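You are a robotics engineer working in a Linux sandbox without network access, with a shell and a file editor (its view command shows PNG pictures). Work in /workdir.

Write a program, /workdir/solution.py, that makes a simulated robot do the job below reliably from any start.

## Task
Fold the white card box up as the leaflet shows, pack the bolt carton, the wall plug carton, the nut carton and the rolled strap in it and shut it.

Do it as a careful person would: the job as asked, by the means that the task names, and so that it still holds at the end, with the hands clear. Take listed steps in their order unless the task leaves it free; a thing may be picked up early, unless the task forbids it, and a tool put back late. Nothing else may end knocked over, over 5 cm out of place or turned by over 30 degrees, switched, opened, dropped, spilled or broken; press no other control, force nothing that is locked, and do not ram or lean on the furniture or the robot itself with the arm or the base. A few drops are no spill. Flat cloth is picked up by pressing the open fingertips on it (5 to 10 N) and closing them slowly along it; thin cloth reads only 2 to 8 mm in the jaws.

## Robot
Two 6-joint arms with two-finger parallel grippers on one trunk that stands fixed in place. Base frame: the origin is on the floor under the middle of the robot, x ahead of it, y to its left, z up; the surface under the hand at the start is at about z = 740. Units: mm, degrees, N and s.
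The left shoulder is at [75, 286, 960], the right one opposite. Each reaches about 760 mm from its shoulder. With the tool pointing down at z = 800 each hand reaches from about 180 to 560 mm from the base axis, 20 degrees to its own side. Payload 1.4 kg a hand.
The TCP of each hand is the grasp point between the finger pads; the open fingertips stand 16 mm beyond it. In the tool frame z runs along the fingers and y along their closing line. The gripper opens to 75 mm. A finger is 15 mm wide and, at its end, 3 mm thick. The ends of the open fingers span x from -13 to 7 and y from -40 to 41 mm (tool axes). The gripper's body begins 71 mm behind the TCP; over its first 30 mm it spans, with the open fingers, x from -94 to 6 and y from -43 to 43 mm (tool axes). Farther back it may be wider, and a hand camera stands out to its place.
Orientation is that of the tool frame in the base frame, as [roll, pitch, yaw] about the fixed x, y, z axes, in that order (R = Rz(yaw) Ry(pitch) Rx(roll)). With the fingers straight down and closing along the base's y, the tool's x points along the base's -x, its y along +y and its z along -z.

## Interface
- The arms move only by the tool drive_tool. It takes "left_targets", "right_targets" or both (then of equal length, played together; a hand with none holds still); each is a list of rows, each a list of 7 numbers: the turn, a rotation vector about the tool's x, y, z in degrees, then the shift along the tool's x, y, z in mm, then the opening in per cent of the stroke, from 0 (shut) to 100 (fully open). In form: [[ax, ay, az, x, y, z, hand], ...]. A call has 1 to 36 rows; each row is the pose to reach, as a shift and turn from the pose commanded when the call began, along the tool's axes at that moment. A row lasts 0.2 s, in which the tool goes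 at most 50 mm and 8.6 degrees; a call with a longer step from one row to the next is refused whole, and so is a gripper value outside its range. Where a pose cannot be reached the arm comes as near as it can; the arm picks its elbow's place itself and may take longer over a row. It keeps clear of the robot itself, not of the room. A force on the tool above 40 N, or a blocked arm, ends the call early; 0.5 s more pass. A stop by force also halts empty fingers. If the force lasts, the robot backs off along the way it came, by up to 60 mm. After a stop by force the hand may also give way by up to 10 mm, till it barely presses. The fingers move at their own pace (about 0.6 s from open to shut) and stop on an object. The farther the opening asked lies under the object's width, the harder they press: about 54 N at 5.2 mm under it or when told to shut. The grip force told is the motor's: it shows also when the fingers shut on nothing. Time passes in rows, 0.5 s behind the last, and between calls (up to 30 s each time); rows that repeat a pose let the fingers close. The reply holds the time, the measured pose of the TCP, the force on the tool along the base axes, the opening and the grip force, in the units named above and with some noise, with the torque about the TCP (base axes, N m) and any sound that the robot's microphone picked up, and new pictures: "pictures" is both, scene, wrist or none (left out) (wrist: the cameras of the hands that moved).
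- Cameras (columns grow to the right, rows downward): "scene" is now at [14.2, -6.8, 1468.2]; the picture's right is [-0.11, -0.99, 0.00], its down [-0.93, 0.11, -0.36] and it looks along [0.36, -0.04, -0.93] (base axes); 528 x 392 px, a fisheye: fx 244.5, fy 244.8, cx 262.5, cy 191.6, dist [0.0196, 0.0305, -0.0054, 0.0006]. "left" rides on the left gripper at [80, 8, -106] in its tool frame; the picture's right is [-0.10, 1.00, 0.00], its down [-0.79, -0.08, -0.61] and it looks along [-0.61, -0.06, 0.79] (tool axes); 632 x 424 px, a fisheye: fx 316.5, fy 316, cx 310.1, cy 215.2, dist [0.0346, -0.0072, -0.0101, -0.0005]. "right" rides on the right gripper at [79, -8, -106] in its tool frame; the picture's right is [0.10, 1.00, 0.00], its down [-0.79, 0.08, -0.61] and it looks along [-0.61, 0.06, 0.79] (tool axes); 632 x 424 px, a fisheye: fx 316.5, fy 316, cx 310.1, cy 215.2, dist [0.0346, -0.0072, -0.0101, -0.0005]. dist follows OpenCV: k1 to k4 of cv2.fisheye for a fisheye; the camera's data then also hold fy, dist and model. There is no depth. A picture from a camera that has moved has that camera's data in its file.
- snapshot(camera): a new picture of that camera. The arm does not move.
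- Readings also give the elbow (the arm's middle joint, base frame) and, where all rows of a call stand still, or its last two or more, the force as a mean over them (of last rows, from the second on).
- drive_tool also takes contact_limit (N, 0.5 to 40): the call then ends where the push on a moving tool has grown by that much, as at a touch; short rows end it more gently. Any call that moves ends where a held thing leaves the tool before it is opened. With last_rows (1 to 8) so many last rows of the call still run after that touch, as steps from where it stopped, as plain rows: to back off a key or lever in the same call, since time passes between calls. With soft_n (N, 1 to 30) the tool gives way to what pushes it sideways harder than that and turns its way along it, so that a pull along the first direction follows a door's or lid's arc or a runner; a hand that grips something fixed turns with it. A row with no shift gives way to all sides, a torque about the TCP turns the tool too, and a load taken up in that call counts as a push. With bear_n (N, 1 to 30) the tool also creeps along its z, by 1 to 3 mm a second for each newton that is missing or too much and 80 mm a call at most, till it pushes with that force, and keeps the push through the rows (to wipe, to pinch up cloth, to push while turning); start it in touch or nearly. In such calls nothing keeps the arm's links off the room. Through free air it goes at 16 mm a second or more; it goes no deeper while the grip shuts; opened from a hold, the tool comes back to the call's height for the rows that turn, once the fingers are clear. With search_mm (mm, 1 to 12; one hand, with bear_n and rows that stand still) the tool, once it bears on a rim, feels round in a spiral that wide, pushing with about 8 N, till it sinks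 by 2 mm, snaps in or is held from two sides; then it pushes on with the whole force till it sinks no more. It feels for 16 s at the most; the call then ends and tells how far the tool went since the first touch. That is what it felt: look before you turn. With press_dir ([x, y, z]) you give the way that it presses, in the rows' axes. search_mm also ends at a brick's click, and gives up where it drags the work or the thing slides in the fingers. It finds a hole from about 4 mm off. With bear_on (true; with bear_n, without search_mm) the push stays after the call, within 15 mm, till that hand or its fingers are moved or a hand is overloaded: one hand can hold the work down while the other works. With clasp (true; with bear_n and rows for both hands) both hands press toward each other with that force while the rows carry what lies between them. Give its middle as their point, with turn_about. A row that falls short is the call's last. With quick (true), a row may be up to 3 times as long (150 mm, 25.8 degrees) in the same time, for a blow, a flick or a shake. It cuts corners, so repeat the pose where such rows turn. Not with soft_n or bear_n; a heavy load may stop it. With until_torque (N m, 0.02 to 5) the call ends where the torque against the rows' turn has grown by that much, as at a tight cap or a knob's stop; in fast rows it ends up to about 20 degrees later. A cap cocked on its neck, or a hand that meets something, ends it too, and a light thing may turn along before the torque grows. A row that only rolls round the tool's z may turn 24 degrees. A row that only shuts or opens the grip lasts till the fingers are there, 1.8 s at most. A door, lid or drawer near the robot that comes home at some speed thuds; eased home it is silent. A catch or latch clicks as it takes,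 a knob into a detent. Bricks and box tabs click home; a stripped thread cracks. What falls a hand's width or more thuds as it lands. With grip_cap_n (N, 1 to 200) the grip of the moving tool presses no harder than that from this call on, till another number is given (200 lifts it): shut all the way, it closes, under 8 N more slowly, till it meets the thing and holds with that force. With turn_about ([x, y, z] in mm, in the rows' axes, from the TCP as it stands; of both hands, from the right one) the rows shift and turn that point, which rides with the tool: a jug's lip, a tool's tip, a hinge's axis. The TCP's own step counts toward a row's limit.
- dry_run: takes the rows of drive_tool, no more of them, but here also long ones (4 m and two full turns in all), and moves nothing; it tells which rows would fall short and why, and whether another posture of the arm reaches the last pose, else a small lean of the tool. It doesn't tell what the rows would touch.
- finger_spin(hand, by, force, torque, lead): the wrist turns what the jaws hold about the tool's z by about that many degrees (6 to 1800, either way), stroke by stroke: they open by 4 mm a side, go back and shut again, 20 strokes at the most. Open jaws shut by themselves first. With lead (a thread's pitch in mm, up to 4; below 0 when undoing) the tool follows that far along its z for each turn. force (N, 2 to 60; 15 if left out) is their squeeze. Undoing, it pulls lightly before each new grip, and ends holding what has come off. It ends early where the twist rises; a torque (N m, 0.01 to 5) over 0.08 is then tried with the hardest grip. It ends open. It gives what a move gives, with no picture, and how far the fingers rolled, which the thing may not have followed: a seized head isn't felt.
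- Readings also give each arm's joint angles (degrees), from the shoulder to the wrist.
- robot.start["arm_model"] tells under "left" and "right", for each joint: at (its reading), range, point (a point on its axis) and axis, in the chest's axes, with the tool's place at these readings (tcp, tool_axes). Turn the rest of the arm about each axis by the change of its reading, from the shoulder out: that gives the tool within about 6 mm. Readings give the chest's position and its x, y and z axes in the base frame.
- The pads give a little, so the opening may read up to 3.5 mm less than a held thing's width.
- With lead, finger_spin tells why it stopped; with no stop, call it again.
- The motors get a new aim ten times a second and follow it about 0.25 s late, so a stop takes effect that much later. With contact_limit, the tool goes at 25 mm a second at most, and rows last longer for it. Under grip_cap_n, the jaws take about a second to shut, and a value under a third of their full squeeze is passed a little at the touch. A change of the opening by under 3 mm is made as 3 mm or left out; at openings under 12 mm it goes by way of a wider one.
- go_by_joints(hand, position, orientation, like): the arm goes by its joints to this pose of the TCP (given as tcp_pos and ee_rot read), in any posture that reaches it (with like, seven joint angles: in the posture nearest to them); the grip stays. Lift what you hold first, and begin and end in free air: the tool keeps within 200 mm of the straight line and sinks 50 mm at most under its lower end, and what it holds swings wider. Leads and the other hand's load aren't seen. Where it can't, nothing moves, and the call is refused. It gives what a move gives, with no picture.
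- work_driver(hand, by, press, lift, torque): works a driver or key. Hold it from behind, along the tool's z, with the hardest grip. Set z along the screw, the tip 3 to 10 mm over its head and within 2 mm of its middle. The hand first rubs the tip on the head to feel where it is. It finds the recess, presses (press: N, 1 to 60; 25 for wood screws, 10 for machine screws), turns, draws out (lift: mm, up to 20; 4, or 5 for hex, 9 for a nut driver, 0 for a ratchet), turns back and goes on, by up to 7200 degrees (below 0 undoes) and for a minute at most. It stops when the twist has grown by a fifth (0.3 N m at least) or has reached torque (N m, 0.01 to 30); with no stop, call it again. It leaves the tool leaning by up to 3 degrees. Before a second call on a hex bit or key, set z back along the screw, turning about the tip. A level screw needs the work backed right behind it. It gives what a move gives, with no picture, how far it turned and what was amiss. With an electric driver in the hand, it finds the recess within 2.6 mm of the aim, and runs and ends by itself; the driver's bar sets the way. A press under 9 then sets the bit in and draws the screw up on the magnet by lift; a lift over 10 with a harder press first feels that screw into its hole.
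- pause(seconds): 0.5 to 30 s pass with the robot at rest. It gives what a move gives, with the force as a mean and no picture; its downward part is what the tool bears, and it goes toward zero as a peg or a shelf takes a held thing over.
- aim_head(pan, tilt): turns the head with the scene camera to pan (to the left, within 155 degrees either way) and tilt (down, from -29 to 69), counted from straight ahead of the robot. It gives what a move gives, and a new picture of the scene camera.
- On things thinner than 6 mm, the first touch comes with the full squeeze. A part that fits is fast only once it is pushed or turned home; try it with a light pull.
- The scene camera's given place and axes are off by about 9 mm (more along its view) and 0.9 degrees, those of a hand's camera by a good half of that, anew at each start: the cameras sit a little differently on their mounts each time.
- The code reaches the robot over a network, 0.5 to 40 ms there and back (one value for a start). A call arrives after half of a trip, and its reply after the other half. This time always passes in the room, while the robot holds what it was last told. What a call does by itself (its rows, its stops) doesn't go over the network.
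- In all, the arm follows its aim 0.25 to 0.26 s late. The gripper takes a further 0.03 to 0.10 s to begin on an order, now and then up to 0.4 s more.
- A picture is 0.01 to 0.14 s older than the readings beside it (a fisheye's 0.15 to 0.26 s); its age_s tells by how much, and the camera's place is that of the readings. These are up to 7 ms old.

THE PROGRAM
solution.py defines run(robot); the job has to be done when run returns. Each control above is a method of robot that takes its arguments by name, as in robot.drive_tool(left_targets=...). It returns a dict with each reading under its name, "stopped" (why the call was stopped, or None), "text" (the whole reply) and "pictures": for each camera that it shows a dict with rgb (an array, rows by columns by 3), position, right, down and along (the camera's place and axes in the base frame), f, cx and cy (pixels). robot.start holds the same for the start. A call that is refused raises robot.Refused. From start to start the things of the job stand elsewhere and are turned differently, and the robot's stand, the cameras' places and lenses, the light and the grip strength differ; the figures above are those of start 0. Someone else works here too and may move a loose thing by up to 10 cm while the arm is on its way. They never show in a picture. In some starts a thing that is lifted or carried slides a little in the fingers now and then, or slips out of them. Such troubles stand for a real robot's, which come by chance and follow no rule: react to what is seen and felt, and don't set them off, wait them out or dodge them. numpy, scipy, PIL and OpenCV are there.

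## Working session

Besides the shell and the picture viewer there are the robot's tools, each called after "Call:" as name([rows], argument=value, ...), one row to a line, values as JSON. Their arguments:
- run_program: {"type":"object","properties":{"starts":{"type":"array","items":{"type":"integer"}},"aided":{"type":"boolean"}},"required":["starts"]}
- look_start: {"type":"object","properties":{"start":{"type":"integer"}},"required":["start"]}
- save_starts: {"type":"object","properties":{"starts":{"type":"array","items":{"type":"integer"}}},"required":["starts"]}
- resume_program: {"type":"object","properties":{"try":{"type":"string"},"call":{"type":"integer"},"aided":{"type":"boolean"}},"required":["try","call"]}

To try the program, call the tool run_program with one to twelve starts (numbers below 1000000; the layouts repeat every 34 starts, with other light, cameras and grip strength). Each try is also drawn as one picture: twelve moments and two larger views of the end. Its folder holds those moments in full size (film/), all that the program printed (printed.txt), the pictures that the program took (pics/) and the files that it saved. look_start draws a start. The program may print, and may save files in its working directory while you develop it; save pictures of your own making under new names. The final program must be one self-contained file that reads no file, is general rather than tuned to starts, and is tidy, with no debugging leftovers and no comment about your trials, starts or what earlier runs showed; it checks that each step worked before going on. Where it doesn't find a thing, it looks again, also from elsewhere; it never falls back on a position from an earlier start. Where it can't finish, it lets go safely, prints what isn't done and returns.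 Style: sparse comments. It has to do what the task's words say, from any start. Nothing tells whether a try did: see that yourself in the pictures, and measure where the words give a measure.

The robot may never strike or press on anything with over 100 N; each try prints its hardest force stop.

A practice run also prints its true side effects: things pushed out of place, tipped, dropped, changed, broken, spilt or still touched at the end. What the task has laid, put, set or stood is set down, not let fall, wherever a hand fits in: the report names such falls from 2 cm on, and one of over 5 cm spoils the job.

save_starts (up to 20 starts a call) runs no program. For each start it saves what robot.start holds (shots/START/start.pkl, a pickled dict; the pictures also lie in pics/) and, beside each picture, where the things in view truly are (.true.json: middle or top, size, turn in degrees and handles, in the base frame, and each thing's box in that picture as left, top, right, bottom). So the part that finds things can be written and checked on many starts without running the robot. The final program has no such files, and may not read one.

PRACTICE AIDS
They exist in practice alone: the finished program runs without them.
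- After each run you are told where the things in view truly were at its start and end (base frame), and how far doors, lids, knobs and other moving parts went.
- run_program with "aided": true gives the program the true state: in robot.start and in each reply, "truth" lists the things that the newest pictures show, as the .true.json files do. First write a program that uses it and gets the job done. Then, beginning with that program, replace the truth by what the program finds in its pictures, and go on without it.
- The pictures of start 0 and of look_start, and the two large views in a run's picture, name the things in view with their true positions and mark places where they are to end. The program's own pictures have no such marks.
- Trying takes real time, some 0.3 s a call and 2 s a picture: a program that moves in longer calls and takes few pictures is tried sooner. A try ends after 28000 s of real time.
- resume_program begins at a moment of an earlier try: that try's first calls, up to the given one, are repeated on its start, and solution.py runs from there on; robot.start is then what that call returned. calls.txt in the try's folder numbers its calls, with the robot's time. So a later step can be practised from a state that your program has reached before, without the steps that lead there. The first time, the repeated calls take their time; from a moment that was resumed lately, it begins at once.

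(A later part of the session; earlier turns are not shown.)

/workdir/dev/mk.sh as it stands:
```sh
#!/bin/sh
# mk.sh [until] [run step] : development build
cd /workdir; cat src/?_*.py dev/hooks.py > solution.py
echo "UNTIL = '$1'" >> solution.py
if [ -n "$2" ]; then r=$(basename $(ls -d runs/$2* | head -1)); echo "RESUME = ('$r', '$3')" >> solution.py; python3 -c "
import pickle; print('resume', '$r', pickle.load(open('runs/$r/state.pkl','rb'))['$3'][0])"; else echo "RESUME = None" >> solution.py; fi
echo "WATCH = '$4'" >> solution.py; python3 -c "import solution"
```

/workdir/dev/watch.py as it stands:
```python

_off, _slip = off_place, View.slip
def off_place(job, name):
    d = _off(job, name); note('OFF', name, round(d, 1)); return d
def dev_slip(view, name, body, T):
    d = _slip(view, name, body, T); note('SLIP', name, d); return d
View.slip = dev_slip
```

View /workdir/pics/packed.png

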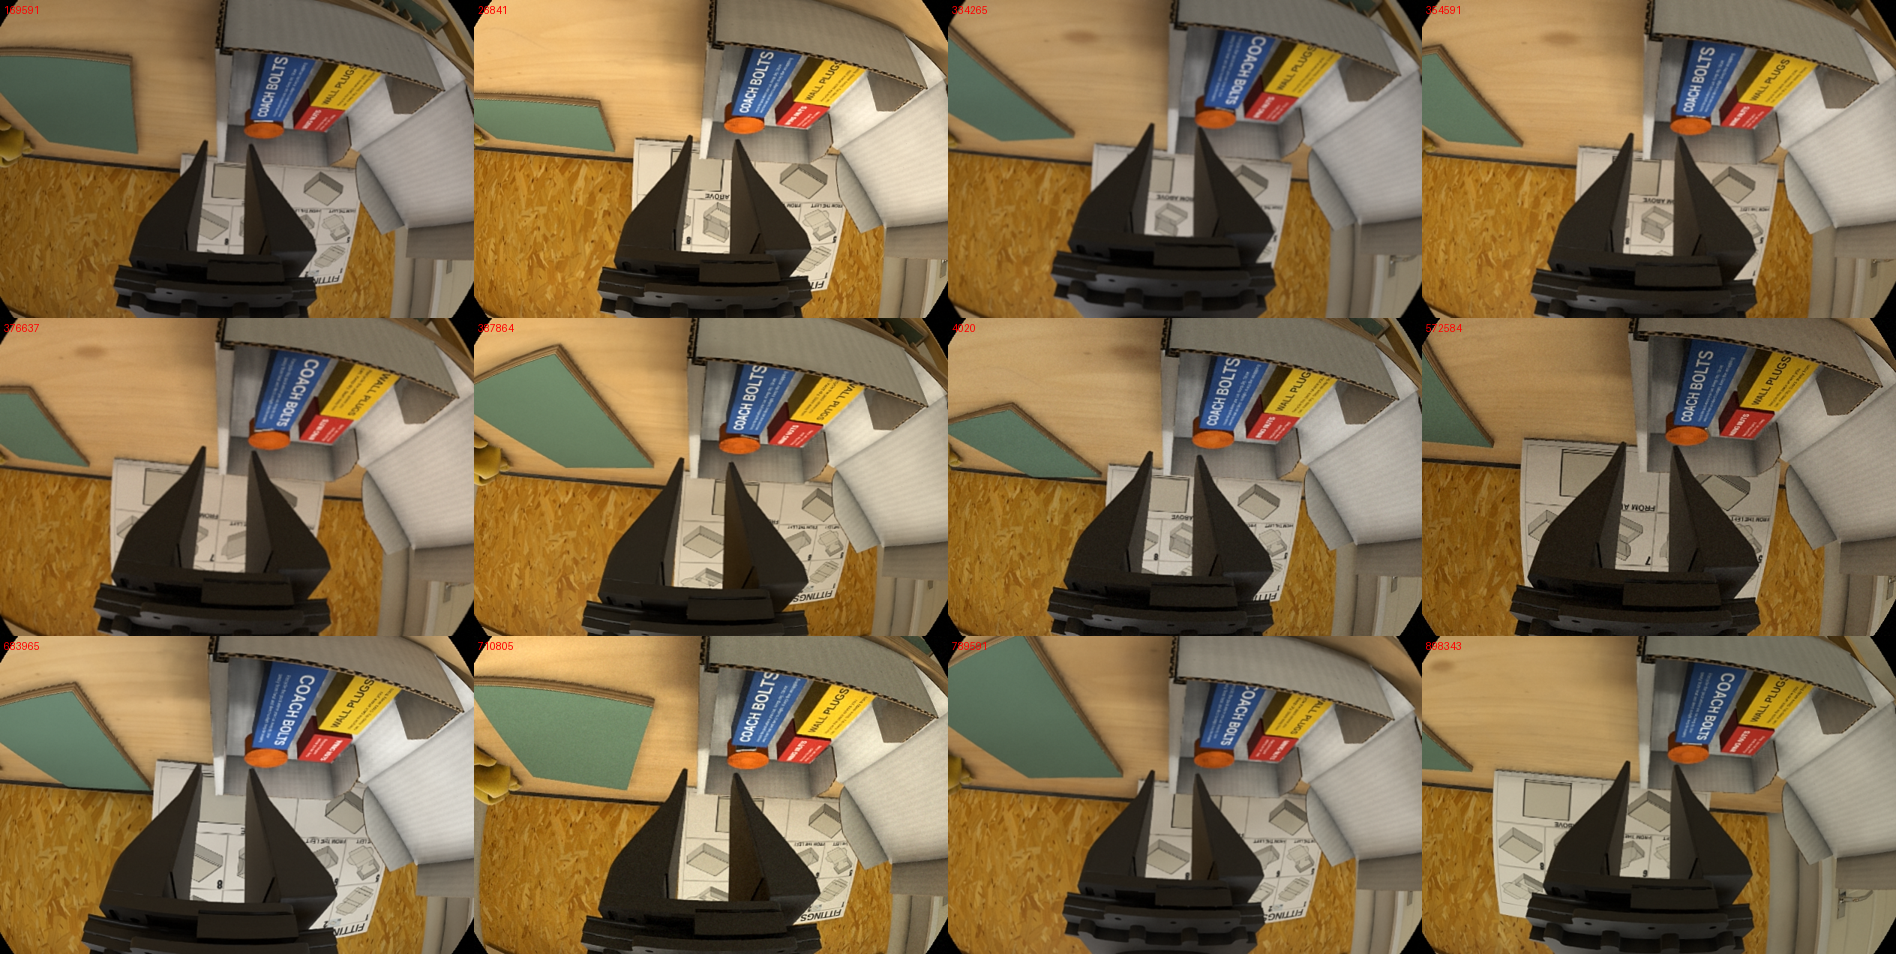

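View /workdir/pics/last.png

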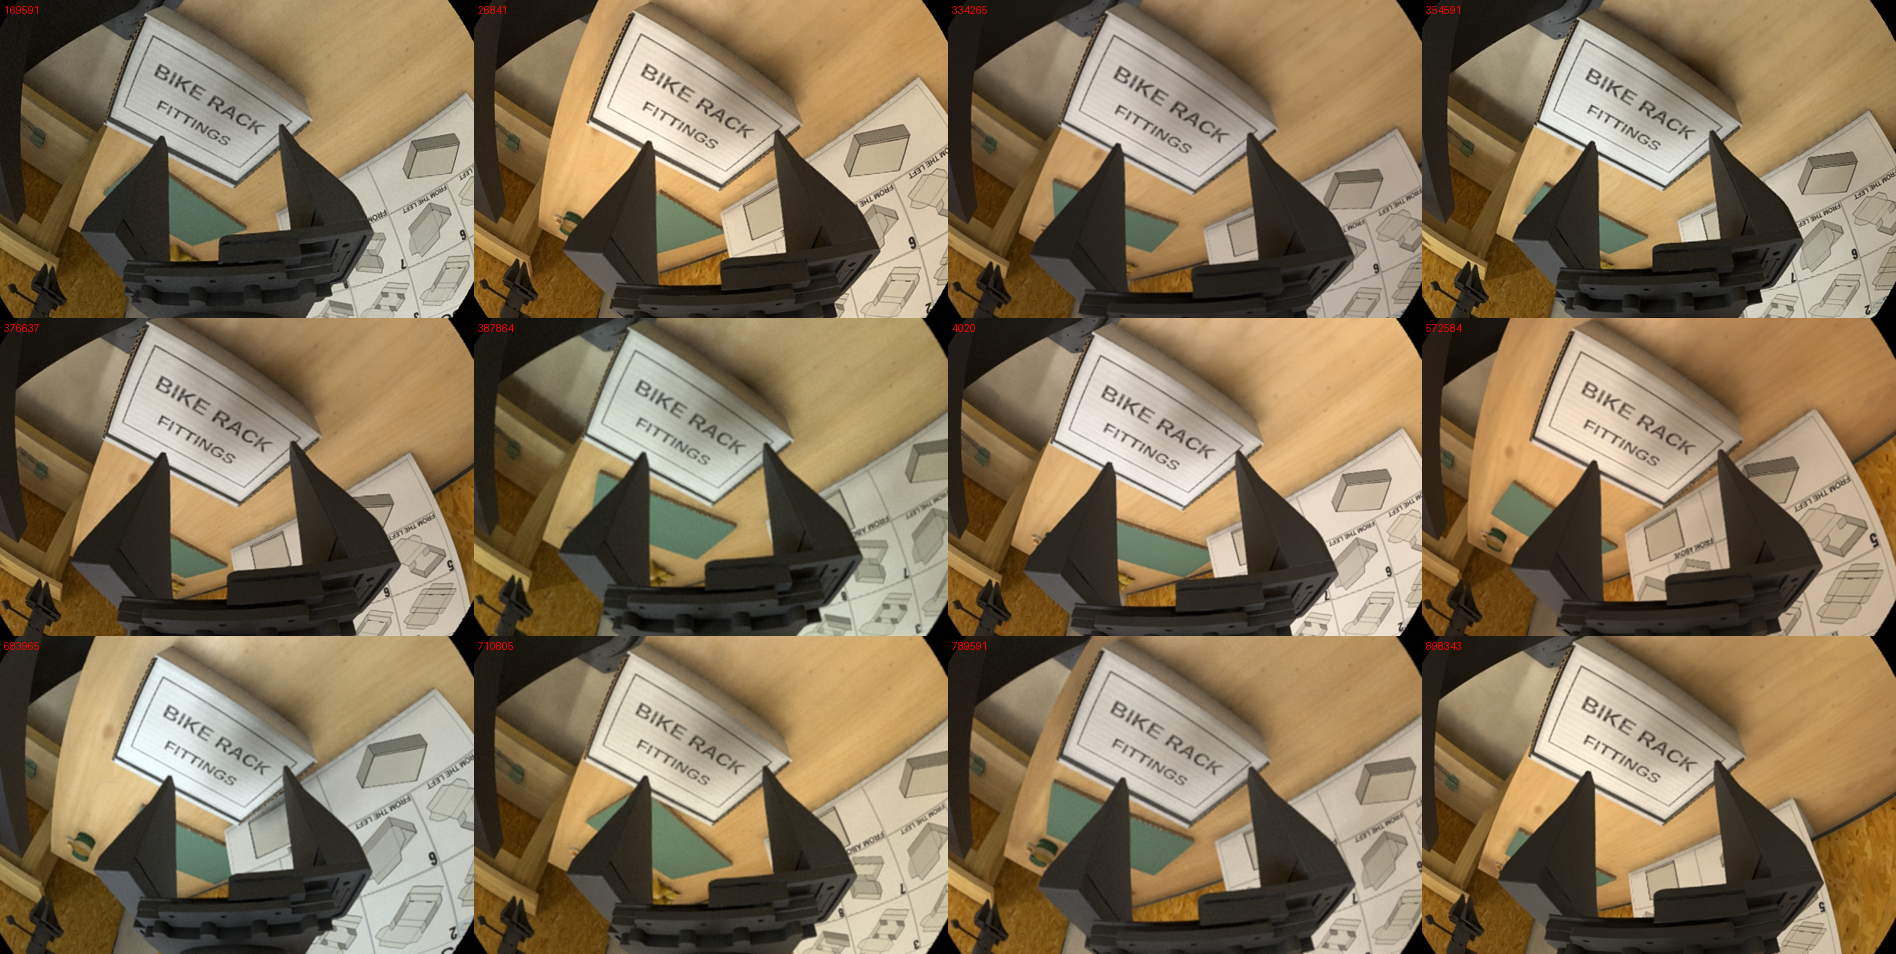

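```bash
cd /workdir && ls runs/133_start683965 | head; head -5 runs/133_start683965/calls.txt | cut -c1-250; for s in 683965 169591 4020; do echo == $s; grep -n -i -E "force|stop" runs/133_start$s/calls.txt | cut -c1-260 | head -8; done
```

```text
calls.txt
film
film.png
pics
printed.txt
solution.py
1 3.6 s drive_tool
2 7.0 s drive_tool
3 8.2 s aim_head
4 9.2 s pause
5 9.2 s snapshot
== 683965
== 169591
== 4020
```

```bash
cd /workdir && cat dev/phase.py | head -40; cat dev/pv.py | head -30
```

```text
import sys, glob, os, json
import numpy as np
from PIL import Image, ImageDraw
run = sys.argv[1]
for d in sorted(glob.glob(f'runs/{run}_start*')):
    rows = [l.split() for l in open(d + '/calls.txt')]
    kinds = ''.join({'drive_tool': '.', 'snapshot': 's', 'pause': 'P', 'aim_head': 'H', 'go_by_joints': 'J'}.get(r[3], '?') for r in rows)
    last = kinds.rfind('P')
    print(d[9:], len(rows), 'pauses', kinds.count('P'), 'joints', kinds.count('J'), 'calls up to last pause', last, 'after', len(rows) - last)
    print('   ', kinds[last:])
"""pv.py run calls... : pictures of those calls with the belief of the following look drawn in"""
import sys
exec(open('/workdir/dev/vt2.py').read())
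d=sorted(glob.glob(f'/workdir/runs/{sys.argv[1]}*'))[0]; L,K=pickle.load(open(d+'/log.pkl','rb')); ims=[]
for a in sys.argv[2:]:
    n=int(a.rstrip('r')); l=next(l for l in L if l['n']>=n and l['now'].get('pictures')); cam,pic=list(l['now']['pictures'].items())[0]
    k=next((k for k in K if k['n0']<l['n']<=k['n']),None)
    if k and not a.endswith('r'):
        s,x,P,arms=k['after'][:4]; b=B0(); b.now=s['now']; b.arms=[Arm(b,h) for h in HANDS]
        for u,w in zip(b.arms,arms): u.__dict__.update(w)
        bel=Belief(); bel.x,bel.P=x,P; ims.append(draw(make_view(b,bel,cam,pic),bel,1.0,f"{l['n']} {l['at']}"))
    else:
        im=pic['rgb'][...,::-1]
        if cam=='scene':
            c=Camera(pic); o=np.clip(c.project(l['frame'][:3,3])-[105,70],0,[317,250]).astype(int); im=cv2.resize(im[o[1]:o[1]+141,o[0]:o[0]+210],None,fx=3,fy=3,interpolation=cv2.INTER_CUBIC)
        else: im=im[::-1,::-1]
        im=im.copy(); cv2.putText(im,f"{l['n']} {l['at']}",(3,14),0,0.5,(0,0,255),1); ims.append(im)
montage(ims,2 if len(ims) in (2,4) else 3)
```

```bash
cd /workdir && sh dev/mk.sh && cat dev/watch.py >> solution.py && python3 -c "import solution" && cat dev/sm.py | head -40
```

```text
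"""sm.py RUN : per start, the number of acts of each kind and odd notes."""
import sys,glob,pickle,collections,re,os
usual={'check<drag_blank<prepare':2,'check<fold_sides':4,'check<fold_ears':4,'started<fold_front':2,'locked<fold_front':1,'check<fold_back':1,'check<fold_wings':2,'check<fold_flap':1,'tucked<close<shut':1,'is_shut<shut':1}
for d in sorted(glob.glob(f'/workdir/runs/{sys.argv[1]}_start*')):
    if not os.path.exists(d+'/notes.txt'): print(d,'no notes'); continue
    N=open(d+'/notes.txt').read().splitlines()
    c=collections.OrderedDict()
    for l in N:
        m=re.match(r'\[\d+\] (\S+) (\w+ q |spot)',l)
        if m and not m[1].startswith(('approach','calibrate','take_stock')): c[m[1]]=c.get(m[1],0)+1
    print(os.path.basename(d),' '.join(f'{k}:{v}' for k,v in c.items() if k in usual and v!=usual[k] or 'pack' in k and '<' in k))
    for l in N:
        if 'FAILED' in l or '*' in l and len(sys.argv)>2 or 'stop' in l or 'thud' in l: print('   ',l[:170])
```

Call:
run_program(starts=[683965,169591,4020,898343], aided=true)

```text
start 683965: the program ran to its end; ended at 931 s after 440 calls; force stops 1, the hardest at 42 N; side effects: none; picture: runs/134_start683965/film.png
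truly, at the start (base frame, mm): white card box middle [335.0, 207.0, 741.0], turned -1.0 degrees; bolt carton middle [433.0, -134.0, 763.0], turned 95.0 degrees; white card box inside top [335.0, 209.0, 743.0], turned -1.0 degrees; wall plug carton middle [504.0, -108.0, 763.0], turned 95.0 degrees; nut carton middle [580.0, -152.0, 763.0], turned 95.0 degrees; rolled strap middle [635.0, -72.0, 763.0], turned 95.0 degrees; wax tin lid middle [320.0, -460.0, 746.0], turned -90.0 degrees; wax pad middle [280.0, -388.0, 750.0], turned -90.0 degrees; white card box front wall middle [333.0, 104.0, 741.0], turned to -0.0 degrees (shut 90.0, open 0.0); white card box wall top middle [333.0, 74.0, 741.0], turned to -0.0 degrees (shut 90.0, open 0.0); white card box left front ear middle [205.0, 107.0, 741.0], turned to -0.0 degrees (shut 90.0, open 0.0); wax tin middle [320.0, -315.0, 761.0], turned -90.0 degrees; white card box left side middle [207.0, 209.0, 741.0], turned to -0.0 degrees (shut 90.0, open 0.0); white card box inner wall middle [332.0, 45.0, 741.0], turned to -0.0 degrees (shut 90.0, open 0.0); white card box back wall middle [336.0, 310.0, 741.0], turned to -0.0 degrees (shut 90.0, open 0.0); white card box right front ear middle [461.0, 103.0, 741.0], turned to -0.0 degrees (shut 90.0, open 0.0)
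truly, at the end (base frame, mm): wax tin lid middle [320.0, -460.0, 746.0], turned -90.0 degrees; wax pad middle [280.0, -388.0, 750.0], turned -90.0 degrees; wax tin middle [320.0, -315.0, 761.0], turned -90.0 degrees; duster middle [520.0, -396.0, 762.0], its own corners [[596.0, -474.0, 741.0], [627.0, -362.0, 743.0], [473.0, -338.0, 741.0], [448.0, -529.0, 741.0]], 28% lying open; white card box back wall middle [401.0, 240.0, 768.0], turned to 88.1 degrees (shut 90.0, open 0.0); white card box left lid wing middle [311.0, 158.0, 773.0], turned to 88.0 degrees (shut 90.0, open 0.0); white card box lid middle [408.0, 169.0, 793.0], turned to 93.1 degrees (shut 90.0, open 0.0); white card box left side middle [307.0, 154.0, 768.0], turned to 89.5 degrees (shut 90.0, open 0.0); white card box right side middle [510.0, 172.0, 768.0], turned to 89.5 degrees (shut 90.0, open 0.0)
truly, parts that move: white card box front wall turns from 90 (shut) to 0 (open) degrees: -0 at the start, -3.5 to 90.9 on the way, 89.5 at the end; white card box wall top turns from 90 (shut) to 0 (open) degrees: -0 at the start, -0 to 97.1 on the way, 85.1 at the end; white card box left front ear turns from 90 (shut) to 0 (open) degrees: -0 at the start, -4.1 to 151.4 on the way, 89.6 at the end; white card box left side turns from 90 (shut) to 0 (open) degrees: -0 at the start, -0 to 136.6 on the way, 89.5 at the end; white card box inner wall turns from 90 (shut) to 0 (open) degrees: -0 at the start, -0 to 109.6 on the way, 94.1 at the end; white card box back wall turns from 90 (shut) to 0 (open) degrees: -0 at the start, -1.4 to 90.5 on the way, 88.1 at the end; white card box right front ear turns from 90 (shut) to 0 (open) degrees: -0 at the start, -12.1 to 152.1 on the way, 89.6 at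 the end; white card box lid flap turns from 90 (shut) to 0 (open) degrees: 0 at the start, -11.5 to 103.1 on the way, 86.7 at the end
all steps done

start 169591: the program ran to its end; ended at 903 s after 430 calls; force stops 0; side effects: none; picture: runs/134_start169591/film.png
truly, at the start (base frame, mm): white card box middle [450.0, 274.0, 741.0], turned -16.0 degrees; bolt carton middle [615.0, -112.0, 763.0], turned -99.0 degrees; white card box inside top [451.0, 275.0, 743.0], turned -16.0 degrees; wall plug carton middle [539.0, -121.0, 763.0], turned -99.0 degrees; nut carton middle [476.0, -60.0, 763.0], turned -99.0 degrees; rolled strap middle [404.0, -124.0, 763.0], turned -99.0 degrees; wax tin lid middle [420.0, -410.0, 746.0], turned -90.0 degrees; wax pad middle [380.0, -338.0, 750.0], turned -90.0 degrees; white card box left front ear middle [298.0, 212.0, 741.0], turned to -0.0 degrees (shut 90.0, open 0.0); white card box inner wall middle [404.0, 118.0, 741.0], turned to -0.0 degrees (shut 90.0, open 0.0); white card box wall top middle [412.0, 146.0, 741.0], turned to -0.0 degrees (shut 90.0, open 0.0); white card box front wall middle [421.0, 174.0, 741.0], turned to -0.0 degrees (shut 90.0, open 0.0); wax tin middle [420.0, -265.0, 761.0], turned -90.0 degrees; white card box left side middle [327.0, 310.0, 741.0], turned to -0.0 degrees (shut 90.0, open 0.0); duster middle [620.0, -346.0, 762.0], its own corners [[696.0, -424.0, 741.0], [727.0, -312.0, 743.0], [573.0, -288.0, 741.0], [548.0, -479.0, 741.0]], 28% lying open; white card box right front ear middle [544.0, 139.0, 741.0], turned to -0.0 degrees (shut 90.0, open 0.0)
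truly, at the end (base frame, mm): wax tin lid middle [420.0, -410.0, 746.0], turned -90.0 degrees; wax pad middle [380.0, -338.0, 750.0], turned -90.0 degrees; wax tin middle [420.0, -265.0, 761.0], turned -90.0 degrees; white card box back wall middle [391.0, 258.0, 768.0], turned to 89.0 degrees (shut 90.0, open 0.0); white card box left lid wing middle [303.0, 172.0, 772.0], turned to 88.0 degrees (shut 90.0, open 0.0); white card box lid middle [400.0, 187.0, 793.0], turned to 92.5 degrees (shut 90.0, open 0.0); white card box left side middle [300.0, 169.0, 768.0], turned to 89.5 degrees (shut 90.0, open 0.0); duster middle [620.0, -346.0, 762.0], its own corners [[696.0, -424.0, 741.0], [727.0, -312.0, 743.0], [573.0, -288.0, 741.0], [548.0, -479.0, 741.0]], 28% lying open; white card box right side middle [502.0, 194.0, 768.0], turned to 89.5 degrees (shut 90.0, open 0.0)
truly, parts that move: white card box left front ear turns from 90 (shut) to 0 (open) degrees: -0 at the start, -5.3 to 151.5 on the way, 89.6 at the end; white card box inner wall turns from 90 (shut) to 0 (open) degrees: -0 at the start, -0 to 109 on the way, 93.2 at the end; white card box wall top turns from 90 (shut) to 0 (open) degrees: -0 at the start, -0.2 to 97 on the way, 86 at the end; white card box front wall turns from 90 (shut) to 0 (open) degrees: -0 at the start, -3.4 to 90.5 on the way, 89.5 at the end; white card box left side turns from 90 (shut) to 0 (open) degrees: -0 at the start, -0 to 137.2 on the way, 89.5 at the end; white card box right front ear turns from 90 (shut) to 0 (open) degrees: -0 at the start, -13.8 to 151.7 on the way, 89.6 at the end; white card box left lid wing turns from 90 (shut) to 0 (open) degrees: 0 at the start, 0 to 144.9 on the way, 88 at the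 end; white card box left back ear turns from 90 (shut) to 0 (open) degrees: 0 at the start, -5.3 to 151.6 on the way, 90.8 at the end
all steps done

start 4020: the program ran to its end; ended at 865 s after 410 calls; force stops 0; side effects: none; picture: runs/134_start4020/film.png
truly, at the start (base frame, mm): white card box middle [430.0, 139.0, 741.0], turned 2.0 degrees; bolt carton middle [522.0, -155.0, 763.0], turned 106.0 degrees; white card box inside top [430.0, 141.0, 743.0], turned 2.0 degrees; wall plug carton middle [586.0, -115.0, 763.0], turned 106.0 degrees; nut carton middle [669.0, -143.0, 763.0], turned 106.0 degrees; rolled strap middle [707.0, -54.0, 763.0], turned 106.0 degrees; white card box left side middle [302.0, 134.0, 741.0], turned to -0.0 degrees (shut 90.0, open 0.0); wax tin lid middle [420.0, -460.0, 746.0], turned -90.0 degrees; white card box left back ear middle [298.0, 236.0, 741.0], turned to 0.0 degrees (shut 90.0, open 0.0); white card box back wall middle [426.0, 242.0, 741.0], turned to -0.0 degrees (shut 90.0, open 0.0); wax pad middle [380.0, -388.0, 750.0], turned -90.0 degrees; white card box left front ear middle [306.0, 31.0, 741.0], turned to -0.0 degrees (shut 90.0, open 0.0); white card box front wall middle [434.0, 36.0, 741.0], turned to -0.0 degrees (shut 90.0, open 0.0); white card box left lid wing middle [305.0, 339.0, 741.0], turned to 0.0 degrees (shut 90.0, open 0.0); white card box wall top middle [436.0, 6.0, 741.0], turned to -0.0 degrees (shut 90.0, open 0.0); white card box lid middle [422.0, 340.0, 741.0], turned to 0.0 degrees (shut 90.0, open 0.0)
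truly, at the end (base frame, mm): wax tin lid middle [420.0, -460.0, 746.0], turned -90.0 degrees; wax pad middle [380.0, -388.0, 750.0], turned -90.0 degrees; wax tin middle [420.0, -315.0, 761.0], turned -90.0 degrees; white card box back wall middle [399.0, 260.0, 768.0], turned to 87.7 degrees (shut 90.0, open 0.0); duster middle [620.0, -396.0, 762.0], its own corners [[696.0, -474.0, 741.0], [727.0, -362.0, 743.0], [573.0, -338.0, 741.0], [548.0, -529.0, 741.0]], 28% lying open; white card box left lid wing middle [312.0, 174.0, 773.0], turned to 88.0 degrees (shut 90.0, open 0.0); white card box lid middle [409.0, 190.0, 793.0], turned to 93.3 degrees (shut 90.0, open 0.0); white card box left side middle [309.0, 169.0, 768.0], turned to 89.4 degrees (shut 90.0, open 0.0); white card box right side middle [511.0, 196.0, 768.0], turned to 89.4 degrees (shut 90.0, open 0.0)
truly, parts that move: white card box left side turns from 90 (shut) to 0 (open) degrees: -0 at the start, -0 to 139.9 on the way, 89.4 at the end; white card box left back ear turns from 90 (shut) to 0 (open) degrees: 0 at the start, -10.9 to 151.9 on the way, 89.5 at the end; white card box back wall turns from 90 (shut) to 0 (open) degrees: -0 at the start, -1.4 to 90.5 on the way, 87.7 at the end; white card box left front ear turns from 90 (shut) to 0 (open) degrees: -0 at the start, -10.9 to 151.9 on the way, 89.6 at the end; white card box front wall turns from 90 (shut) to 0 (open) degrees: -0 at the start, -4.4 to 90.5 on the way, 89.5 at the end; white card box left lid wing turns from 90 (shut) to 0 (open) degrees: 0 at the start, 0 to 144.7 on the way, 88 at the end; white card box wall top turns from 90 (shut) to 0 (open) degrees: -0 at the start, -0.1 to 97.2 on the way, 85.3 at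 the end; white card box lid turns from 90 (shut) to 0 (open) degrees: 0 at the start, -3.1 to 93.3 on the way, 93.3 at the end
all steps done

start 898343: the program ran to its end; ended at 955 s after 454 calls; force stops 0; side effects: none; picture: runs/134_start898343/film.png
truly, at the start (base frame, mm): white card box middle [470.0, 57.0, 741.0], turned 13.0 degrees; bolt carton middle [614.0, -279.0, 763.0], turned -89.0 degrees; white card box inside top [469.0, 59.0, 743.0], turned 13.0 degrees; wall plug carton middle [542.0, -300.0, 763.0], turned -89.0 degrees; nut carton middle [469.0, -252.0, 763.0], turned -89.0 degrees; rolled strap middle [409.0, -328.0, 763.0], turned -89.0 degrees; white card box left side middle [345.0, 29.0, 741.0], turned to 0.0 degrees (shut 90.0, open 0.0); white card box left back ear middle [322.0, 129.0, 741.0], turned to 0.0 degrees (shut 90.0, open 0.0); white card box left front ear middle [367.0, -71.0, 741.0], turned to -0.0 degrees (shut 90.0, open 0.0); fittings board middle [509.0, -281.0, 746.0], turned -89.0 degrees; white card box left lid wing middle [311.0, 231.0, 741.0], turned to 0.0 degrees (shut 90.0, open 0.0); wax tin middle [420.0, -465.0, 761.0], turned -90.0 degrees; white card box back wall middle [447.0, 158.0, 741.0], turned to -0.0 degrees (shut 90.0, open 0.0); white card box front wall middle [492.0, -44.0, 741.0], turned to -0.0 degrees (shut 90.0, open 0.0); white card box wall top middle [499.0, -73.0, 741.0], turned to -0.0 degrees (shut 90.0, open 0.0); white card box inner wall middle [505.0, -101.0, 741.0], turned to -0.0 degrees (shut 90.0, open 0.0)
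truly, at the end (base frame, mm): wax pad middle [380.0, -538.0, 750.0], turned -90.0 degrees; wax tin middle [420.0, -465.0, 761.0], turned -90.0 degrees; wax tin lid middle [420.0, -610.0, 746.0], turned -90.0 degrees; white card box back wall middle [400.0, 263.0, 768.0], turned to 88.2 degrees (shut 90.0, open 0.0); fittings board middle [509.0, -281.0, 746.0], turned -89.0 degrees; duster middle [620.0, -546.0, 762.0], its own corners [[696.0, -624.0, 741.0], [727.0, -512.0, 743.0], [573.0, -488.0, 741.0], [548.0, -679.0, 741.0]], 28% lying open; white card box left lid wing middle [315.0, 176.0, 773.0], turned to 88.0 degrees (shut 90.0, open 0.0); white card box lid middle [411.0, 193.0, 793.0], turned to 92.6 degrees (shut 90.0, open 0.0); white card box left side middle [311.0, 171.0, 768.0], turned to 89.4 degrees (shut 90.0, open 0.0); white card box right side middle [512.0, 202.0, 768.0], turned to 89.4 degrees (shut 90.0, open 0.0)
truly, parts that move: white card box left side turns from 90 (shut) to 0 (open) degrees: 0 at the start, 0 to 140.8 on the way, 89.4 at the end; white card box left back ear turns from 90 (shut) to 0 (open) degrees: 0 at the start, -12.7 to 151.6 on the way, 90.3 at the end; white card box left front ear turns from 90 (shut) to 0 (open) degrees: -0 at the start, -12.7 to 152.2 on the way, 89.6 at the end; white card box left lid wing turns from 90 (shut) to 0 (open) degrees: 0 at the start, 0 to 144.6 on the way, 88 at the end; white card box back wall turns from 90 (shut) to 0 (open) degrees: -0 at the start, -1.3 to 90.5 on the way, 88.2 at the end; white card box front wall turns from 90 (shut) to 0 (open) degrees: -0 at the start, -5.8 to 90.5 on the way, 89.5 at the end; white card box wall top turns from 90 (shut) to 0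 (open) degrees: -0 at the start, -0.2 to 94.9 on the way, 85.2 at the end; white card box inner wall turns from 90 (shut) to 0 (open) degrees: -0 at the start, -1.6 to 109.2 on the way, 94 at the end
FAILED in prepare Failed('the box has been moved')
all steps done
```

```bash
cd /workdir && cp dev/cand_133.py solution.py && python3 dev/sm.py 134 | cut -c1-220; grep -n -E "SLIP|OFF" runs/134_*/notes.txt | cut -c1-140 | head -40
```

```text
134_start169591 check<drag_blank<prepare:3 check<fold_wings:3 search_item<pack:5 carry<pack:4 is_shut<shut:2
    [412]   !! tuck_flap<close<shut stopped in row 1 (right hand): the held thing left the tool; the commanded pose is now the measured one
134_start4020 search_item<pack:5 carry<pack:4 is_shut<shut:2
134_start683965 check<fold_sides:5 search_item<pack:5 carry<pack:4 is_shut<shut:2
    [84]   !! catch<lift_side<fold_sides stopped in row 4 (left hand): the force on the tool passed its limit at 42 N (the readings are from after the stop); the commanded po
    [427]   !! press_lid<close<shut stopped in row 15 (left hand): the held thing left the tool; the commanded pose is now the measured one
134_start898343 check<drag_blank<prepare:3 started<fold_front:3 search_item<pack:5 carry<pack:6 is_shut<shut:2
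    [28] FAILED Failed('the box has been moved') 
runs/134_start169591/notes.txt:95:[337] OFF rolled strap 6.1
runs/134_start169591/notes.txt:103:[344] SLIP nut carton 8
runs/134_start169591/notes.txt:106:[353] OFF nut carton 4.4
runs/134_start169591/notes.txt:109:[358] SLIP wall plug carton 0
runs/134_start169591/notes.txt:112:[367] OFF wall plug carton 2.9
runs/134_start169591/notes.txt:118:[381] SLIP bolt carton 4
runs/134_start169591/notes.txt:121:[390] OFF bolt carton 3.5
runs/134_start4020/notes.txt:85:[294] SLIP bolt carton 0
runs/134_start4020/notes.txt:88:[303] OFF bolt carton 5.6
runs/134_start4020/notes.txt:98:[316] SLIP wall plug carton 2
runs/134_start4020/notes.txt:101:[325] OFF wall plug carton 6.7
runs/134_start4020/notes.txt:109:[338] SLIP nut carton 2
runs/134_start4020/notes.txt:112:[347] OFF nut carton 8.1
runs/134_start4020/notes.txt:122:[374] OFF rolled strap 1.0
runs/134_start683965/notes.txt:102:[327] SLIP bolt carton 4
runs/134_start683965/notes.txt:105:[336] OFF bolt carton 3.1
runs/134_start683965/notes.txt:109:[341] SLIP wall plug carton 4
runs/134_start683965/notes.txt:112:[350] OFF wall plug carton 0.9
runs/134_start683965/notes.txt:120:[364] SLIP nut carton 6
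runs/134_start683965/notes.txt:123:[373] OFF nut carton 4.2
runs/134_start683965/notes.txt:133:[400] OFF rolled strap 3.2
runs/134_start898343/notes.txt:102:[343] OFF rolled strap 10.6
runs/134_start898343/notes.txt:109:[355] OFF rolled strap 9.2
runs/134_start898343/notes.txt:113:[360] SLIP nut carton 0
runs/134_start898343/notes.txt:116:[369] OFF nut carton 9.8
runs/134_start898343/notes.txt:119:[374] SLIP wall plug carton 0
runs/134_start898343/notes.txt:122:[383] OFF wall plug carton 9.0
runs/134_start898343/notes.txt:127:[396] SLIP bolt carton 0
runs/134_start898343/notes.txt:130:[405] OFF bolt carton 10.8
runs/134_start898343/notes.txt:132:[410] SLIP bolt carton 4
runs/134_start898343/notes.txt:135:[418] OFF bolt carton 3.0
```

```bash
cd /workdir && cat src/c_arm.py
```

```text
# The arms

TIP = np.array([0.0, 0.0, 16.0])
STROKE = 75.0
SOFT = np.array([0.19, 0.19, 0.19, 2.3, 3.0, 5.7])  # give of the motors, degrees per N m
FLEX = np.array([0.1, 0.08, 0.05, 0.6, 0.6, 0.8])  # give beyond the motors, which no reading shows
DRAG = np.array([0.1, 0.38, 0.33, 0.5, 0.5, 0.4])  # lag from friction, degrees
PLAY = np.array([0.11, 0.08, 0.03, 0.1, 0.1, 0.12])


def aim(lean, heading, camera):
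    """Tool axes: leaning from straight down toward heading, with the camera's side toward the azimuth `camera`."""
    return rot(rz(heading) @ [0, -lean, 0]) @ rz(camera - 180) @ DOWN


def place(p, R, point=TIP):
    """Tool pose that puts its `point` at p."""
    return pose(np.asarray(p, float) - R @ point, R)


class Arm:
    """One arm. Poses given to it are true ones; `zero` holds the errors of its joint readings."""

    def __init__(self, job, h):
        self.job, self.h = job, h
        self.chain = Chain(job.now, h)
        self.zero = np.zeros(6)
        self.opening = min(STROKE, job.now[h + '_opening'])
        self.point, self.adrift, self.recovering = TIP, False, False
        self.resync()
        self.seen_at = self.aimed

    def resync(self):
        self.cmd, self.push, self.drag = read_pose(self.job.now, self.h), np.zeros(3), np.zeros(6)
        self.aimed = self.joints

    def set_zero(self, zero):
        self.aimed, self.zero = self.aimed + zero - self.zero, zero

    @property
    def other(self):
        return self.job.arms[self.h == 'left']

    @property
    def busy(self):
        return self.push.any() or self.gap > self.opening + 2

    @property
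    def readings(self):
        return np.array(self.job.now[self.h + '_joint angles'])[self.chain.k]

    @property
    def joints(self):
        return self.readings + self.sag(self.readings, self.push, self.point)[0]

    @property
    def tool(self):
        return self.chain.fk(self.joints)[0]

    @property
    def goal(self):
        return self.chain.fk(self.aimed)[0]

    @property
    def force(self):
        return np.array(self.job.now[self.h + '_wrist_force'])

    @property
    def gap(self):
        return self.job.now[self.h + '_opening']

    def beads(self):
        return arm_beads(self.chain, self.joints, self.gap)

    def sag(self, q, push, point):
        """How far the joints lie from their readings, and the torque that the push takes."""
        T, pts, axes = self.chain.fk(q)
        weight = np.cross(axes, apply(T, [-20, 0, -110]) - pts)[:, 2] * -0.008
        torque = np.cross(axes, apply(T, point) - pts) @ push / 1000
        return self.zero + FLEX * (weight - torque) - PLAY * self.drag / DRAG, torque

    def solve(self, T):
        """Joint angles for a pose, or None."""
        x, y = T[:2, 3] - self.chain.point[0, :2]
        swing = np.degrees(np.arctan2(y, x)) * np.sign(self.chain.axis[0, 2])
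        for roll in (0, 80, -80):
            q, miss = self.chain.ik(T, [swing, 40, 90, 40, 90, roll], 60)
            if miss < 0.5:
                return q

    def reach(self, T):
        q = self.solve(T)
        if q is None:
            raise Failed(f'the {self.h} arm cannot reach {T[:3, 3].round()}')
        return q

    def rows(self, path, openings, forces, point, step):
        """Commands that lead through the poses, allowing for the joints' give and friction."""
        rows, q, drag = [], self.aimed, self.drag
        was = self.goal, self.opening, self.push
        for now in zip(path, openings, forces):
            n = int(np.divide(apart(was[0], now[0]), [step, 7]).max()) + 1
            for t in np.arange(1, n + 1) / n:
                T, gap, F = blend(was[0], now[0], t), was[1] + t * (now[1] - was[1]), was[2] + t * (now[2] - was[2])
                before, (q, miss) = q, self.chain.ik(T, q)
                if miss > 6:
                    self.drag = drag
                    raise Failed(f'the {self.h} arm cannot reach {T[:3, 3].round()}')
                self.drag = np.clip(self.drag + 4 * (q - before), -DRAG, DRAG)
                sag, torque = self.sag(q, F, point)
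                command = np.clip(q - sag + SOFT * torque + self.drag, self.chain.lo, self.chain.hi)
                rows.append((self.chain.fk(command)[0], gap))
            was = now
        self.aimed = q
        return rows

    def move(self, path, opening=None, force=(0, 0, 0), point=TIP, step=35, still=0, **limits):
        """Drives through the poses, leaning on the joints so as to push with `force` at `point` there."""
        path = path if isinstance(path, list) else [path]
        if np.ndim(opening) == 0 and opening is not None:
            self.opening = opening
        openings = np.broadcast_to(self.opening if opening is None else opening, len(path))
        forces = np.broadcast_to(np.asarray(force, float), (len(path), 3))
        rows = self.rows(path, openings, forces, point, step)
        self.push, self.point = forces[-1], point
        self.send(rows + rows[-1:] * still, **limits)

    def play(self, plan, **options):
        """Moves through rows of pose, opening and force."""
        poses, openings, forces = zip(*plan)
        self.move(list(poses), openings, forces, **{'step': 14, **options})

    def grip(self, opening, still=3):
        self.move(self.goal, opening, self.push, self.point, still=still)

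    def lift(self, height):
        """Eases off and rises."""
        self.move([self.goal, pose(height * UP) @ self.goal], point=self.point, step=25, still=1)

    def send(self, rows, **limits):
        """Plays commanded poses. A stop lets both arms go slack, so the other one is set to work again."""
        while rows:
            part, last = [], self.cmd
            for G, gap in rows:
                n = int(np.divide(apart(last, G), [48, 8.3]).max()) + 1
                part += [(blend(last, G, (i + 1) / n), gap) for i in range(n)]
                last = G
            part, rows = part[:36], part[36:]
            targets = [[*rotvec(E), *E[:3, 3], float(np.clip(100 * gap / STROKE, 0, 100))]
                       for G, gap in part for E in [inv(self.cmd) @ G]]
            reply = self.job.call('drive_tool', **{self.h + '_targets': targets}, **limits)
            self.cmd, self.opening = part[-1]
            short = 'out of reach' in reply['text']
            if reply['stopped'] or short:
                self.cmd, self.adrift = read_pose(reply, self.h), True
            if reply['stopped']:
                other = self.other
                held, other.cmd, other.adrift = other.cmd, read_pose(reply, other.h), True
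                if other.busy and not self.recovering:
                    other.recovering = True
                    try:
                        other.send([(held, other.opening)] * 2)
                    finally:
                        other.recovering = False
                row = re.search(r'row (\d+)', reply['stopped'])
                if self.job.carried or 'held thing' not in reply['stopped'] or not row:
                    self.resync()
                    raise Stopped(f"the {self.h} arm was {reply['stopped']}")
                rows = part[int(row[1]) - 1:] + rows
            elif short and not rows:
                self.aimed = self.joints

    def verify(self):
        """A free arm that lies far from its command has been stopped between two calls."""
        shift, angle = apart(self.cmd, read_pose(self.job.now, self.h))
        if not self.busy and (shift > 22 or angle > 4):
            self.resync()
            self.adrift = True

    def anchor(self):
        """After a stop the commanded pose is only roughly known; this sets it anew."""
        if self.adrift:
            self.adrift = False
            angles = Rot.from_matrix(self.cmd[:3, :3]).as_euler('xyz', degrees=True)
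            try:
                self.job.call('go_by_joints', hand=self.h, position=self.cmd[:3, 3].tolist(),
                              orientation=angles.tolist(), like=list(self.job.now[self.h + '_joint angles']))
            except self.job.robot.Refused:
                self.adrift = True
```

```bash
cd /workdir && sed -n 1,270p src/f_steps.py
```

```text
# Getting ready

def find_edge(view, bench):
    """Where the bench's front edge lies: the first line across at which the wood gives way to something darker."""
    x, y = np.meshgrid(np.arange(460, 120, -3.0), np.arange(-450, 600, 10.0), indexing='ij')
    uv = view.project(np.stack([x, y, bench + 0 * x], -1))
    level, wood = np.log(sample(view.rgb[..., 0] + 10.0, uv, 255)), sample(view.likeness('wood'), uv, 0) > 0
    drops = ((level[:-6] - level[6:] > 0.18) & wood[:-6]).mean(1)
    first = np.argmax(drops > min(0.28, 0.55 * drops.max()))
    return x[first + 3 + drops[first:first + 6].argmax(), 0]


def survey(job):
    """Finds the blank, the board with the fittings and the bench's edge."""
    for arm in job.arms:
        job.park(arm)
    for pan, tilt in ((0, 60), (25, 66), (-25, 66), (0, 45)):
        job.call('aim_head', pan=pan, tilt=tilt)
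        job.wait(0.5)
        view, belief = job.view('scene'), job.belief.copy()
        belief['box'] = 430, 150, 0
        job.search(belief, view, 300, np.arange(-180, 180, 6))
        belief.loosen('box', [15, 15, 1])
        if belief.fit([view])[1] > 0.5:
            job.belief = belief
            return take_stock(job)
    raise Failed('the flat box is nowhere to be seen')


def take_stock(job):
    view, bench = job.view('scene'), job.belief['bench']
    score, board = view.find('board', [BOARD], [480, -120, bench + BOARD_HEIGHT], 330, 6, np.arange(0, 180, 6), 18)
    if score < 0.25:
        raise Failed('the board with the fittings is nowhere to be seen')
    job.board, job.edge = board, find_edge(view, bench)
    for name in ITEMS:
        job.spot(name, view, job.board[:3, 3], 150)


def calibrate(job, arm, poses):
    """Looks at the blank from several sides, to learn the errors of the arm's readings and of its camera."""
    for p, lean, heading, camera in poses:
        T = job.at(p, aim(lean, heading, camera))
        if ease(arm, [T]) > 0:
            job.travel(arm, T, STROKE)
            job.belief.fit_fingers(job.view(arm.h))
            job.look(arm.h, stray=0.2)


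def ease(arm, path):
    """Least margin that the arm has along a path."""
    q, worst = arm.solve(path[0]), 99
    for T in path:
        if q is None:
            return -99
        q, miss = arm.chain.ik(T, q)
        worst = min(worst, (q - arm.chain.lo).min(), (arm.chain.hi - q).min(), q[2] - 35, 99 - 99 * miss,
                    plate_gap(arm_beads(arm.chain, q, 40)) - 6)
    return worst


def outward(job, arm, p):
    """Heading from the shoulder to a point, in the box's frame, and how far that is."""
    way = p[:2] - arm.chain.point[0, :2]
    return azimuth(way) - yaw_of(job.frame), np.linalg.norm(way)


def hold(job, arm, p, R, force, opening=0, against=(0, 0, 0)):
    """Presses the fingertips on the flat card, braced against a push that is to come."""
    if arm.busy:
        arm.lift(20)
    job.approach(arm, lambda: job.at([*p, 20], R), opening)
    forces = [k * k * job.along(against) - k * force * UP for k in (0.1, 0.3, 0.5, 0.7, 0.82, 0.92, 1)]
    arm.move([job.at([*p, CARD], R)] * len(forces), force=forces, step=8)
    job.wait(0.5)


def clear_of_board(job, outlines, x, y, yaw):
    """The first place from y on where the outlines, given in the box's frame, lie clear of the board."""
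    points = np.vstack([np.linspace(o[:, :2], np.roll(o[:, :2], 1, 0), 12).reshape(-1, 2) for o in outlines])
    while outline_distance(apply(job.board, BOARD)[:, :2], points @ rz(yaw)[:2, :2].T + [x, y]).min() < 20:
        y += 4
    return x, y, yaw


def drag_blank(job, within, near_work=False):
    """Slides the blank to where both arms can work on it: clear of the leaflet or, for near work, of the robot."""
    left = job.left
    room = [p[3] for p in PANELS.values()] + [rectangle(70, 40) + [-20, -185, 0]]
    x = np.clip(386, job.edge + 45, None if near_work else job.edge + 155)
    goal = pose([*clear_of_board(job, room, x, 245, 0)[:2], job.belief['bench']])
    # Far to the left the right arm has little reach to spare.
    limits = iter(np.clip(286 - goal[1, 3], 9, within) * np.array([1, 1, 1.2, 1.5, 2, 2.5, 3]))

    def there():
        limit = next(limits)
        return np.linalg.norm(job.frame[:2, 3] - goal[:2, 3]) < limit and abs(yaw_of(job.frame)) < 0.3 * limit

    def drag(_):
        heading, far = outward(job, left, job.frame[:3, 3])
        hold(job, left, [0, 0], aim(np.interp(far, [400, 560], [0, 28]), heading / 2, 180 + heading / 2), 14, STROKE)
        start, end = left.goal, goal @ inv(job.frame) @ left.goal
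        # The blank turns only while it slides, so a short way gets a detour.
        short = apart(start, end)[0] < 50 and abs(yaw_of(job.frame)) > 2
        end = turn(end[:3, 3], UP, np.clip(-0.4 * yaw_of(job.frame), -3, 3)) @ end
        for T in [pose(50 * ALONG) @ blend(start, end, 0.8)] * int(short) + [end]:
            left.move([left.goal, T], force=6.5 * unit(T[:3, 3] - left.goal[:3, 3]) - 14 * UP, step=14, still=1)
        job.belief.reset('box', [*goal[:2, 3], 0], [9, 9, 4])
        left.move(end, force=-14 * UP)
        left.lift(90)

    def check():
        job.look('left', 'scene')
        return there()
    if not there():
        if job.right.busy:
            job.right.lift(20)
        job.park(job.right)
        job.insist('the box could not be brought within reach', left, drag, check, 6)


def prepare(job):
    heading, _ = outward(job, job.left, job.frame[:3, 3])
    calibrate(job, job.left, [((-50, 40, 160), 10, heading, 180), ((-60, 40, 80), 10, heading, 120),
                              ((-40, 80, 80), 35, heading, 200), ((-40, 120, 90), 20, heading - 40, 250)])
    drag_blank(job, 10, True)
    calibrate(job, job.left, [((100, 0, 70), 8, 180, 90), ((0, 30, 70), 35, -90, 180), ((-90, 0, 70), 8, 0, 90),
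                              ((0, 170, 80), 45, -30, 240)])
    job.park(job.left)
    calibrate(job, job.right, [((-30, -170, 160), 20, 70, 180), ((-60, -130, 70), 40, 20, 180),
                               ((-60, -150, 70), 25, 55, 250), ((-30, -110, 80), 50, 75, 165),
                               ((-70, -150, 70), 16, 90, 180)])
    job.park(job.right)
    job.look('scene', stray=0.2)
    take_stock(job)


# The sides and their ears

def radial(s, angle):
    return np.array([s * np.cos(np.radians(angle)), 0, np.sin(np.radians(angle))])


def lower_tip(R, opening=STROKE):
    """The open fingertip that is nearer to the bench."""
    return np.array([0, -np.sign(R[2, 1]) * opening / 2, 16])


def catch(job, arm, edge, inward, R, push, attempt):
    """Sets a fingertip on the bench beside a flat panel. Gives the plan that presses it to the panel's edge and
    starts to rise, so that friction takes the edge along."""
    tip, depth = lower_tip(R), (-4, -6, -3, -8)[attempt % 4]
    beside = np.r_[(edge - (7 + 2 * (attempt % 3)) * inward)[:2], 0]
    job.approach(arm, lambda: job.at(beside + 16 * UP, R, tip), STROKE)
    arm.move(job.at(beside + depth * UP, R, tip), step=9, point=tip, still=1)
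    rows = [(depth, f) for f in (3, 6, 9)] + [(z, np.interp(z, [0, 6], [10, push])) for z in np.r_[depth:3, 4, 6]]
    return [(job.at([*edge[:2], z], R, tip), STROKE, job.along(f * inward + max(z, 0) / 4 * UP)) for z, f in rows]


def lift_side(job, arm, s, hinge, attempt):
    out, R, push = s * ACROSS, aim(6, 90 + 90 * s, 90), 16 + min(attempt, 3)
    tip = lower_tip(R)

    def at(angle, clear=0):
        return job.at(hinge + 53 * radial(s, angle) - 2 * UP + clear * out, R, tip)

    def force(angle):
        return job.along(min(angle / 2.6, 5) * radial(s, angle + 90)
                         - np.interp(angle, [28, 48], [push, 8]) * radial(s, 0.8 * angle))
    plan = catch(job, arm, hinge + 53 * out, -out, R, push, attempt)
    arm.play(plan + [(at(t), STROKE, force(t)) for t in range(10, 47, 3)], step=8, point=tip, still=2)
    clear = job.at(hinge + 53 * radial(s, 28) + 12 * out + 40 * UP, aim(-s * 5, 180, 90), tip)
    arm.move([at(40, 3), at(28, 8), at(28, 12), clear], point=tip, still=2)


def bend_side(job, arm, s, hinge, start, most):
    """Pushes a raised side over, well past upright, since it springs back."""
    out, R = s * ACROSS, aim(8, 90 + 90 * s, 90)
    low = min(16, 53 * np.sin(np.radians(start)))

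    def opening(angle):
        return np.interp(angle, [70, 120], [STROKE, 25])

    def tip(angle):
        return np.array([0, np.sign(R[:, 1] @ out) * opening(angle) / 2, 16])

    def at(angle, shift=0):
        at_edge = 53 * radial(s, angle) - R[:, 2] * low / R[2, 2]
        on_face = 37 * radial(s, angle) + 1.5 * radial(s, angle - 90)
        return job.at(hinge + at_edge + np.clip((angle - 65) / 20, 0, 1) * (on_face - at_edge) + shift, R, tip(angle))

    def force(angle):
        return job.along(-3 * np.clip((80 - angle) / 55, 0, 1) * radial(s, angle / 2)
                         + np.interp(angle, [25, 50, 135, 150], [0, 3, 3, 6]) * radial(s, angle + 90))
    job.travel(arm, at(start, 9 * out + (low + 8) * UP), opening(start))
    angles = np.r_[np.linspace(start, 136, int((136 - start) / 7) + 2), np.linspace(138, most, 7)]
    arm.play([(at(start, 9 * out), opening(start), np.zeros(3))] + [(at(t), opening(t), force(t)) for t in angles],
             step=9, point=tip(most), still=2)
    job.wait(5)
    arm.play([(at(t), opening(t), np.zeros(3)) for t in (120, 100, 80, 74)], step=35, still=1)
    arm.move(pose(60 * UP) @ arm.goal, still=2)


def fold_sides(job):
    left, right = job.arms
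    for s, name in ((-1, 'near side'), (1, 'far side')):
        def act(attempt):
            if job.angles[name] < 14:
                holder = ([4, 0], aim(48, 54, 147), 21.5) if s > 0 else ([5, -50], aim(54, 77, 170), 25)
                hold(job, right, *holder, against=6 * s * ACROSS)
                lift_side(job, left, s, np.array([s * 101.5, 15 + 15 * s, CARD / 2]), attempt)
            else:
                hold(job, right, [-5, -57], aim(54, 77, 170), 22)
                bend_side(job, left, s, np.array([s * 101.5, 5 + 5 * s, CARD / 2]), job.angles[name], 150 + attempt)

        def check():
            job.look('left', unknown={name: (0, 50 if job.angles[name] < 14 else 90)})
            return job.angles[name] > 76
        if job.angles[name] <= 76:
            drag_blank(job, 12 if s > 0 and job.edge < 230 else 16, s < 0)
            job.travel(left, job.at([s * 130, 30 + 30 * s, 100], aim(0, 0, 90)), STROKE)
            job.insist(f'the {name} is not folded up', left, act, check, 8)
    job.travel(left, job.at([100, 90, 110], aim(0, 0, 120)), 36)
    right.lift(20)


def fold_ear(job, arm, s, t, side, ear, most=152):
    x, z = s * t * ALONG, -s * ACROSS
    grasp = place([s * 134, t * (106 if s < 0 else 118), CARD / 2], np.array([x, np.cross(z, x), z]).T)

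    def at(angle, back=0, upright=None):
        angles = {side: upright or (job.angles[side] + 87) / 2, ear: angle}
        return unfold(job.frame, angles)[ear] @ grasp @ pose([0, 0, -back])
    job.approach(arm, lambda: at(job.angles[ear], 32), 36, loose={side: 2, ear: 2})
    start = job.angles[ear]
    arm.move(at(start), still=1)
    arm.grip(0)
    arm.move([pose(-1.5 * UP) @ at(a, 0, 86) for a in np.linspace(start, most, 29)], still=2)
    job.wait(4)
    arm.move([at(a) for a in np.linspace(most, 88, 10)])
    arm.grip(30)
    arm.move([at(88, 48), at(88, 52) @ pose([0, -30 * t, 0])], still=2)


def fold_ears(job):
    left = job.left
    drag_blank(job, 30)
    for R in (aim(lean, 75, 165) for lean in (48, 44, 40, 36)):
        if block_gap(hand_beads(job.at([10, -174, CARD], R), 0), job.blocks()) > 4:
            break
    hold(job, job.right, [10, -174], R, 22)
    for s, end in ((1, 'far'), (-1, 'near')):
        for t, which in ((1, 'back'), (-1, 'front')):
            side, ear = f'{end} side', f'{end} {which} ear'

            def check():
                job.look('left', unknown={ear: (0, 90)}, loose={side: 3})
                return job.angles[ear] > 78
            if job.angles[ear] <= 78:
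                job.insist(f'the {ear} is not folded in', left, lambda _: fold_ear(job, left, s, t, side, ear), check)
    job.right.lift(20)


# The double front wall

FRONT = -15  # where along the wall the right hand works
```

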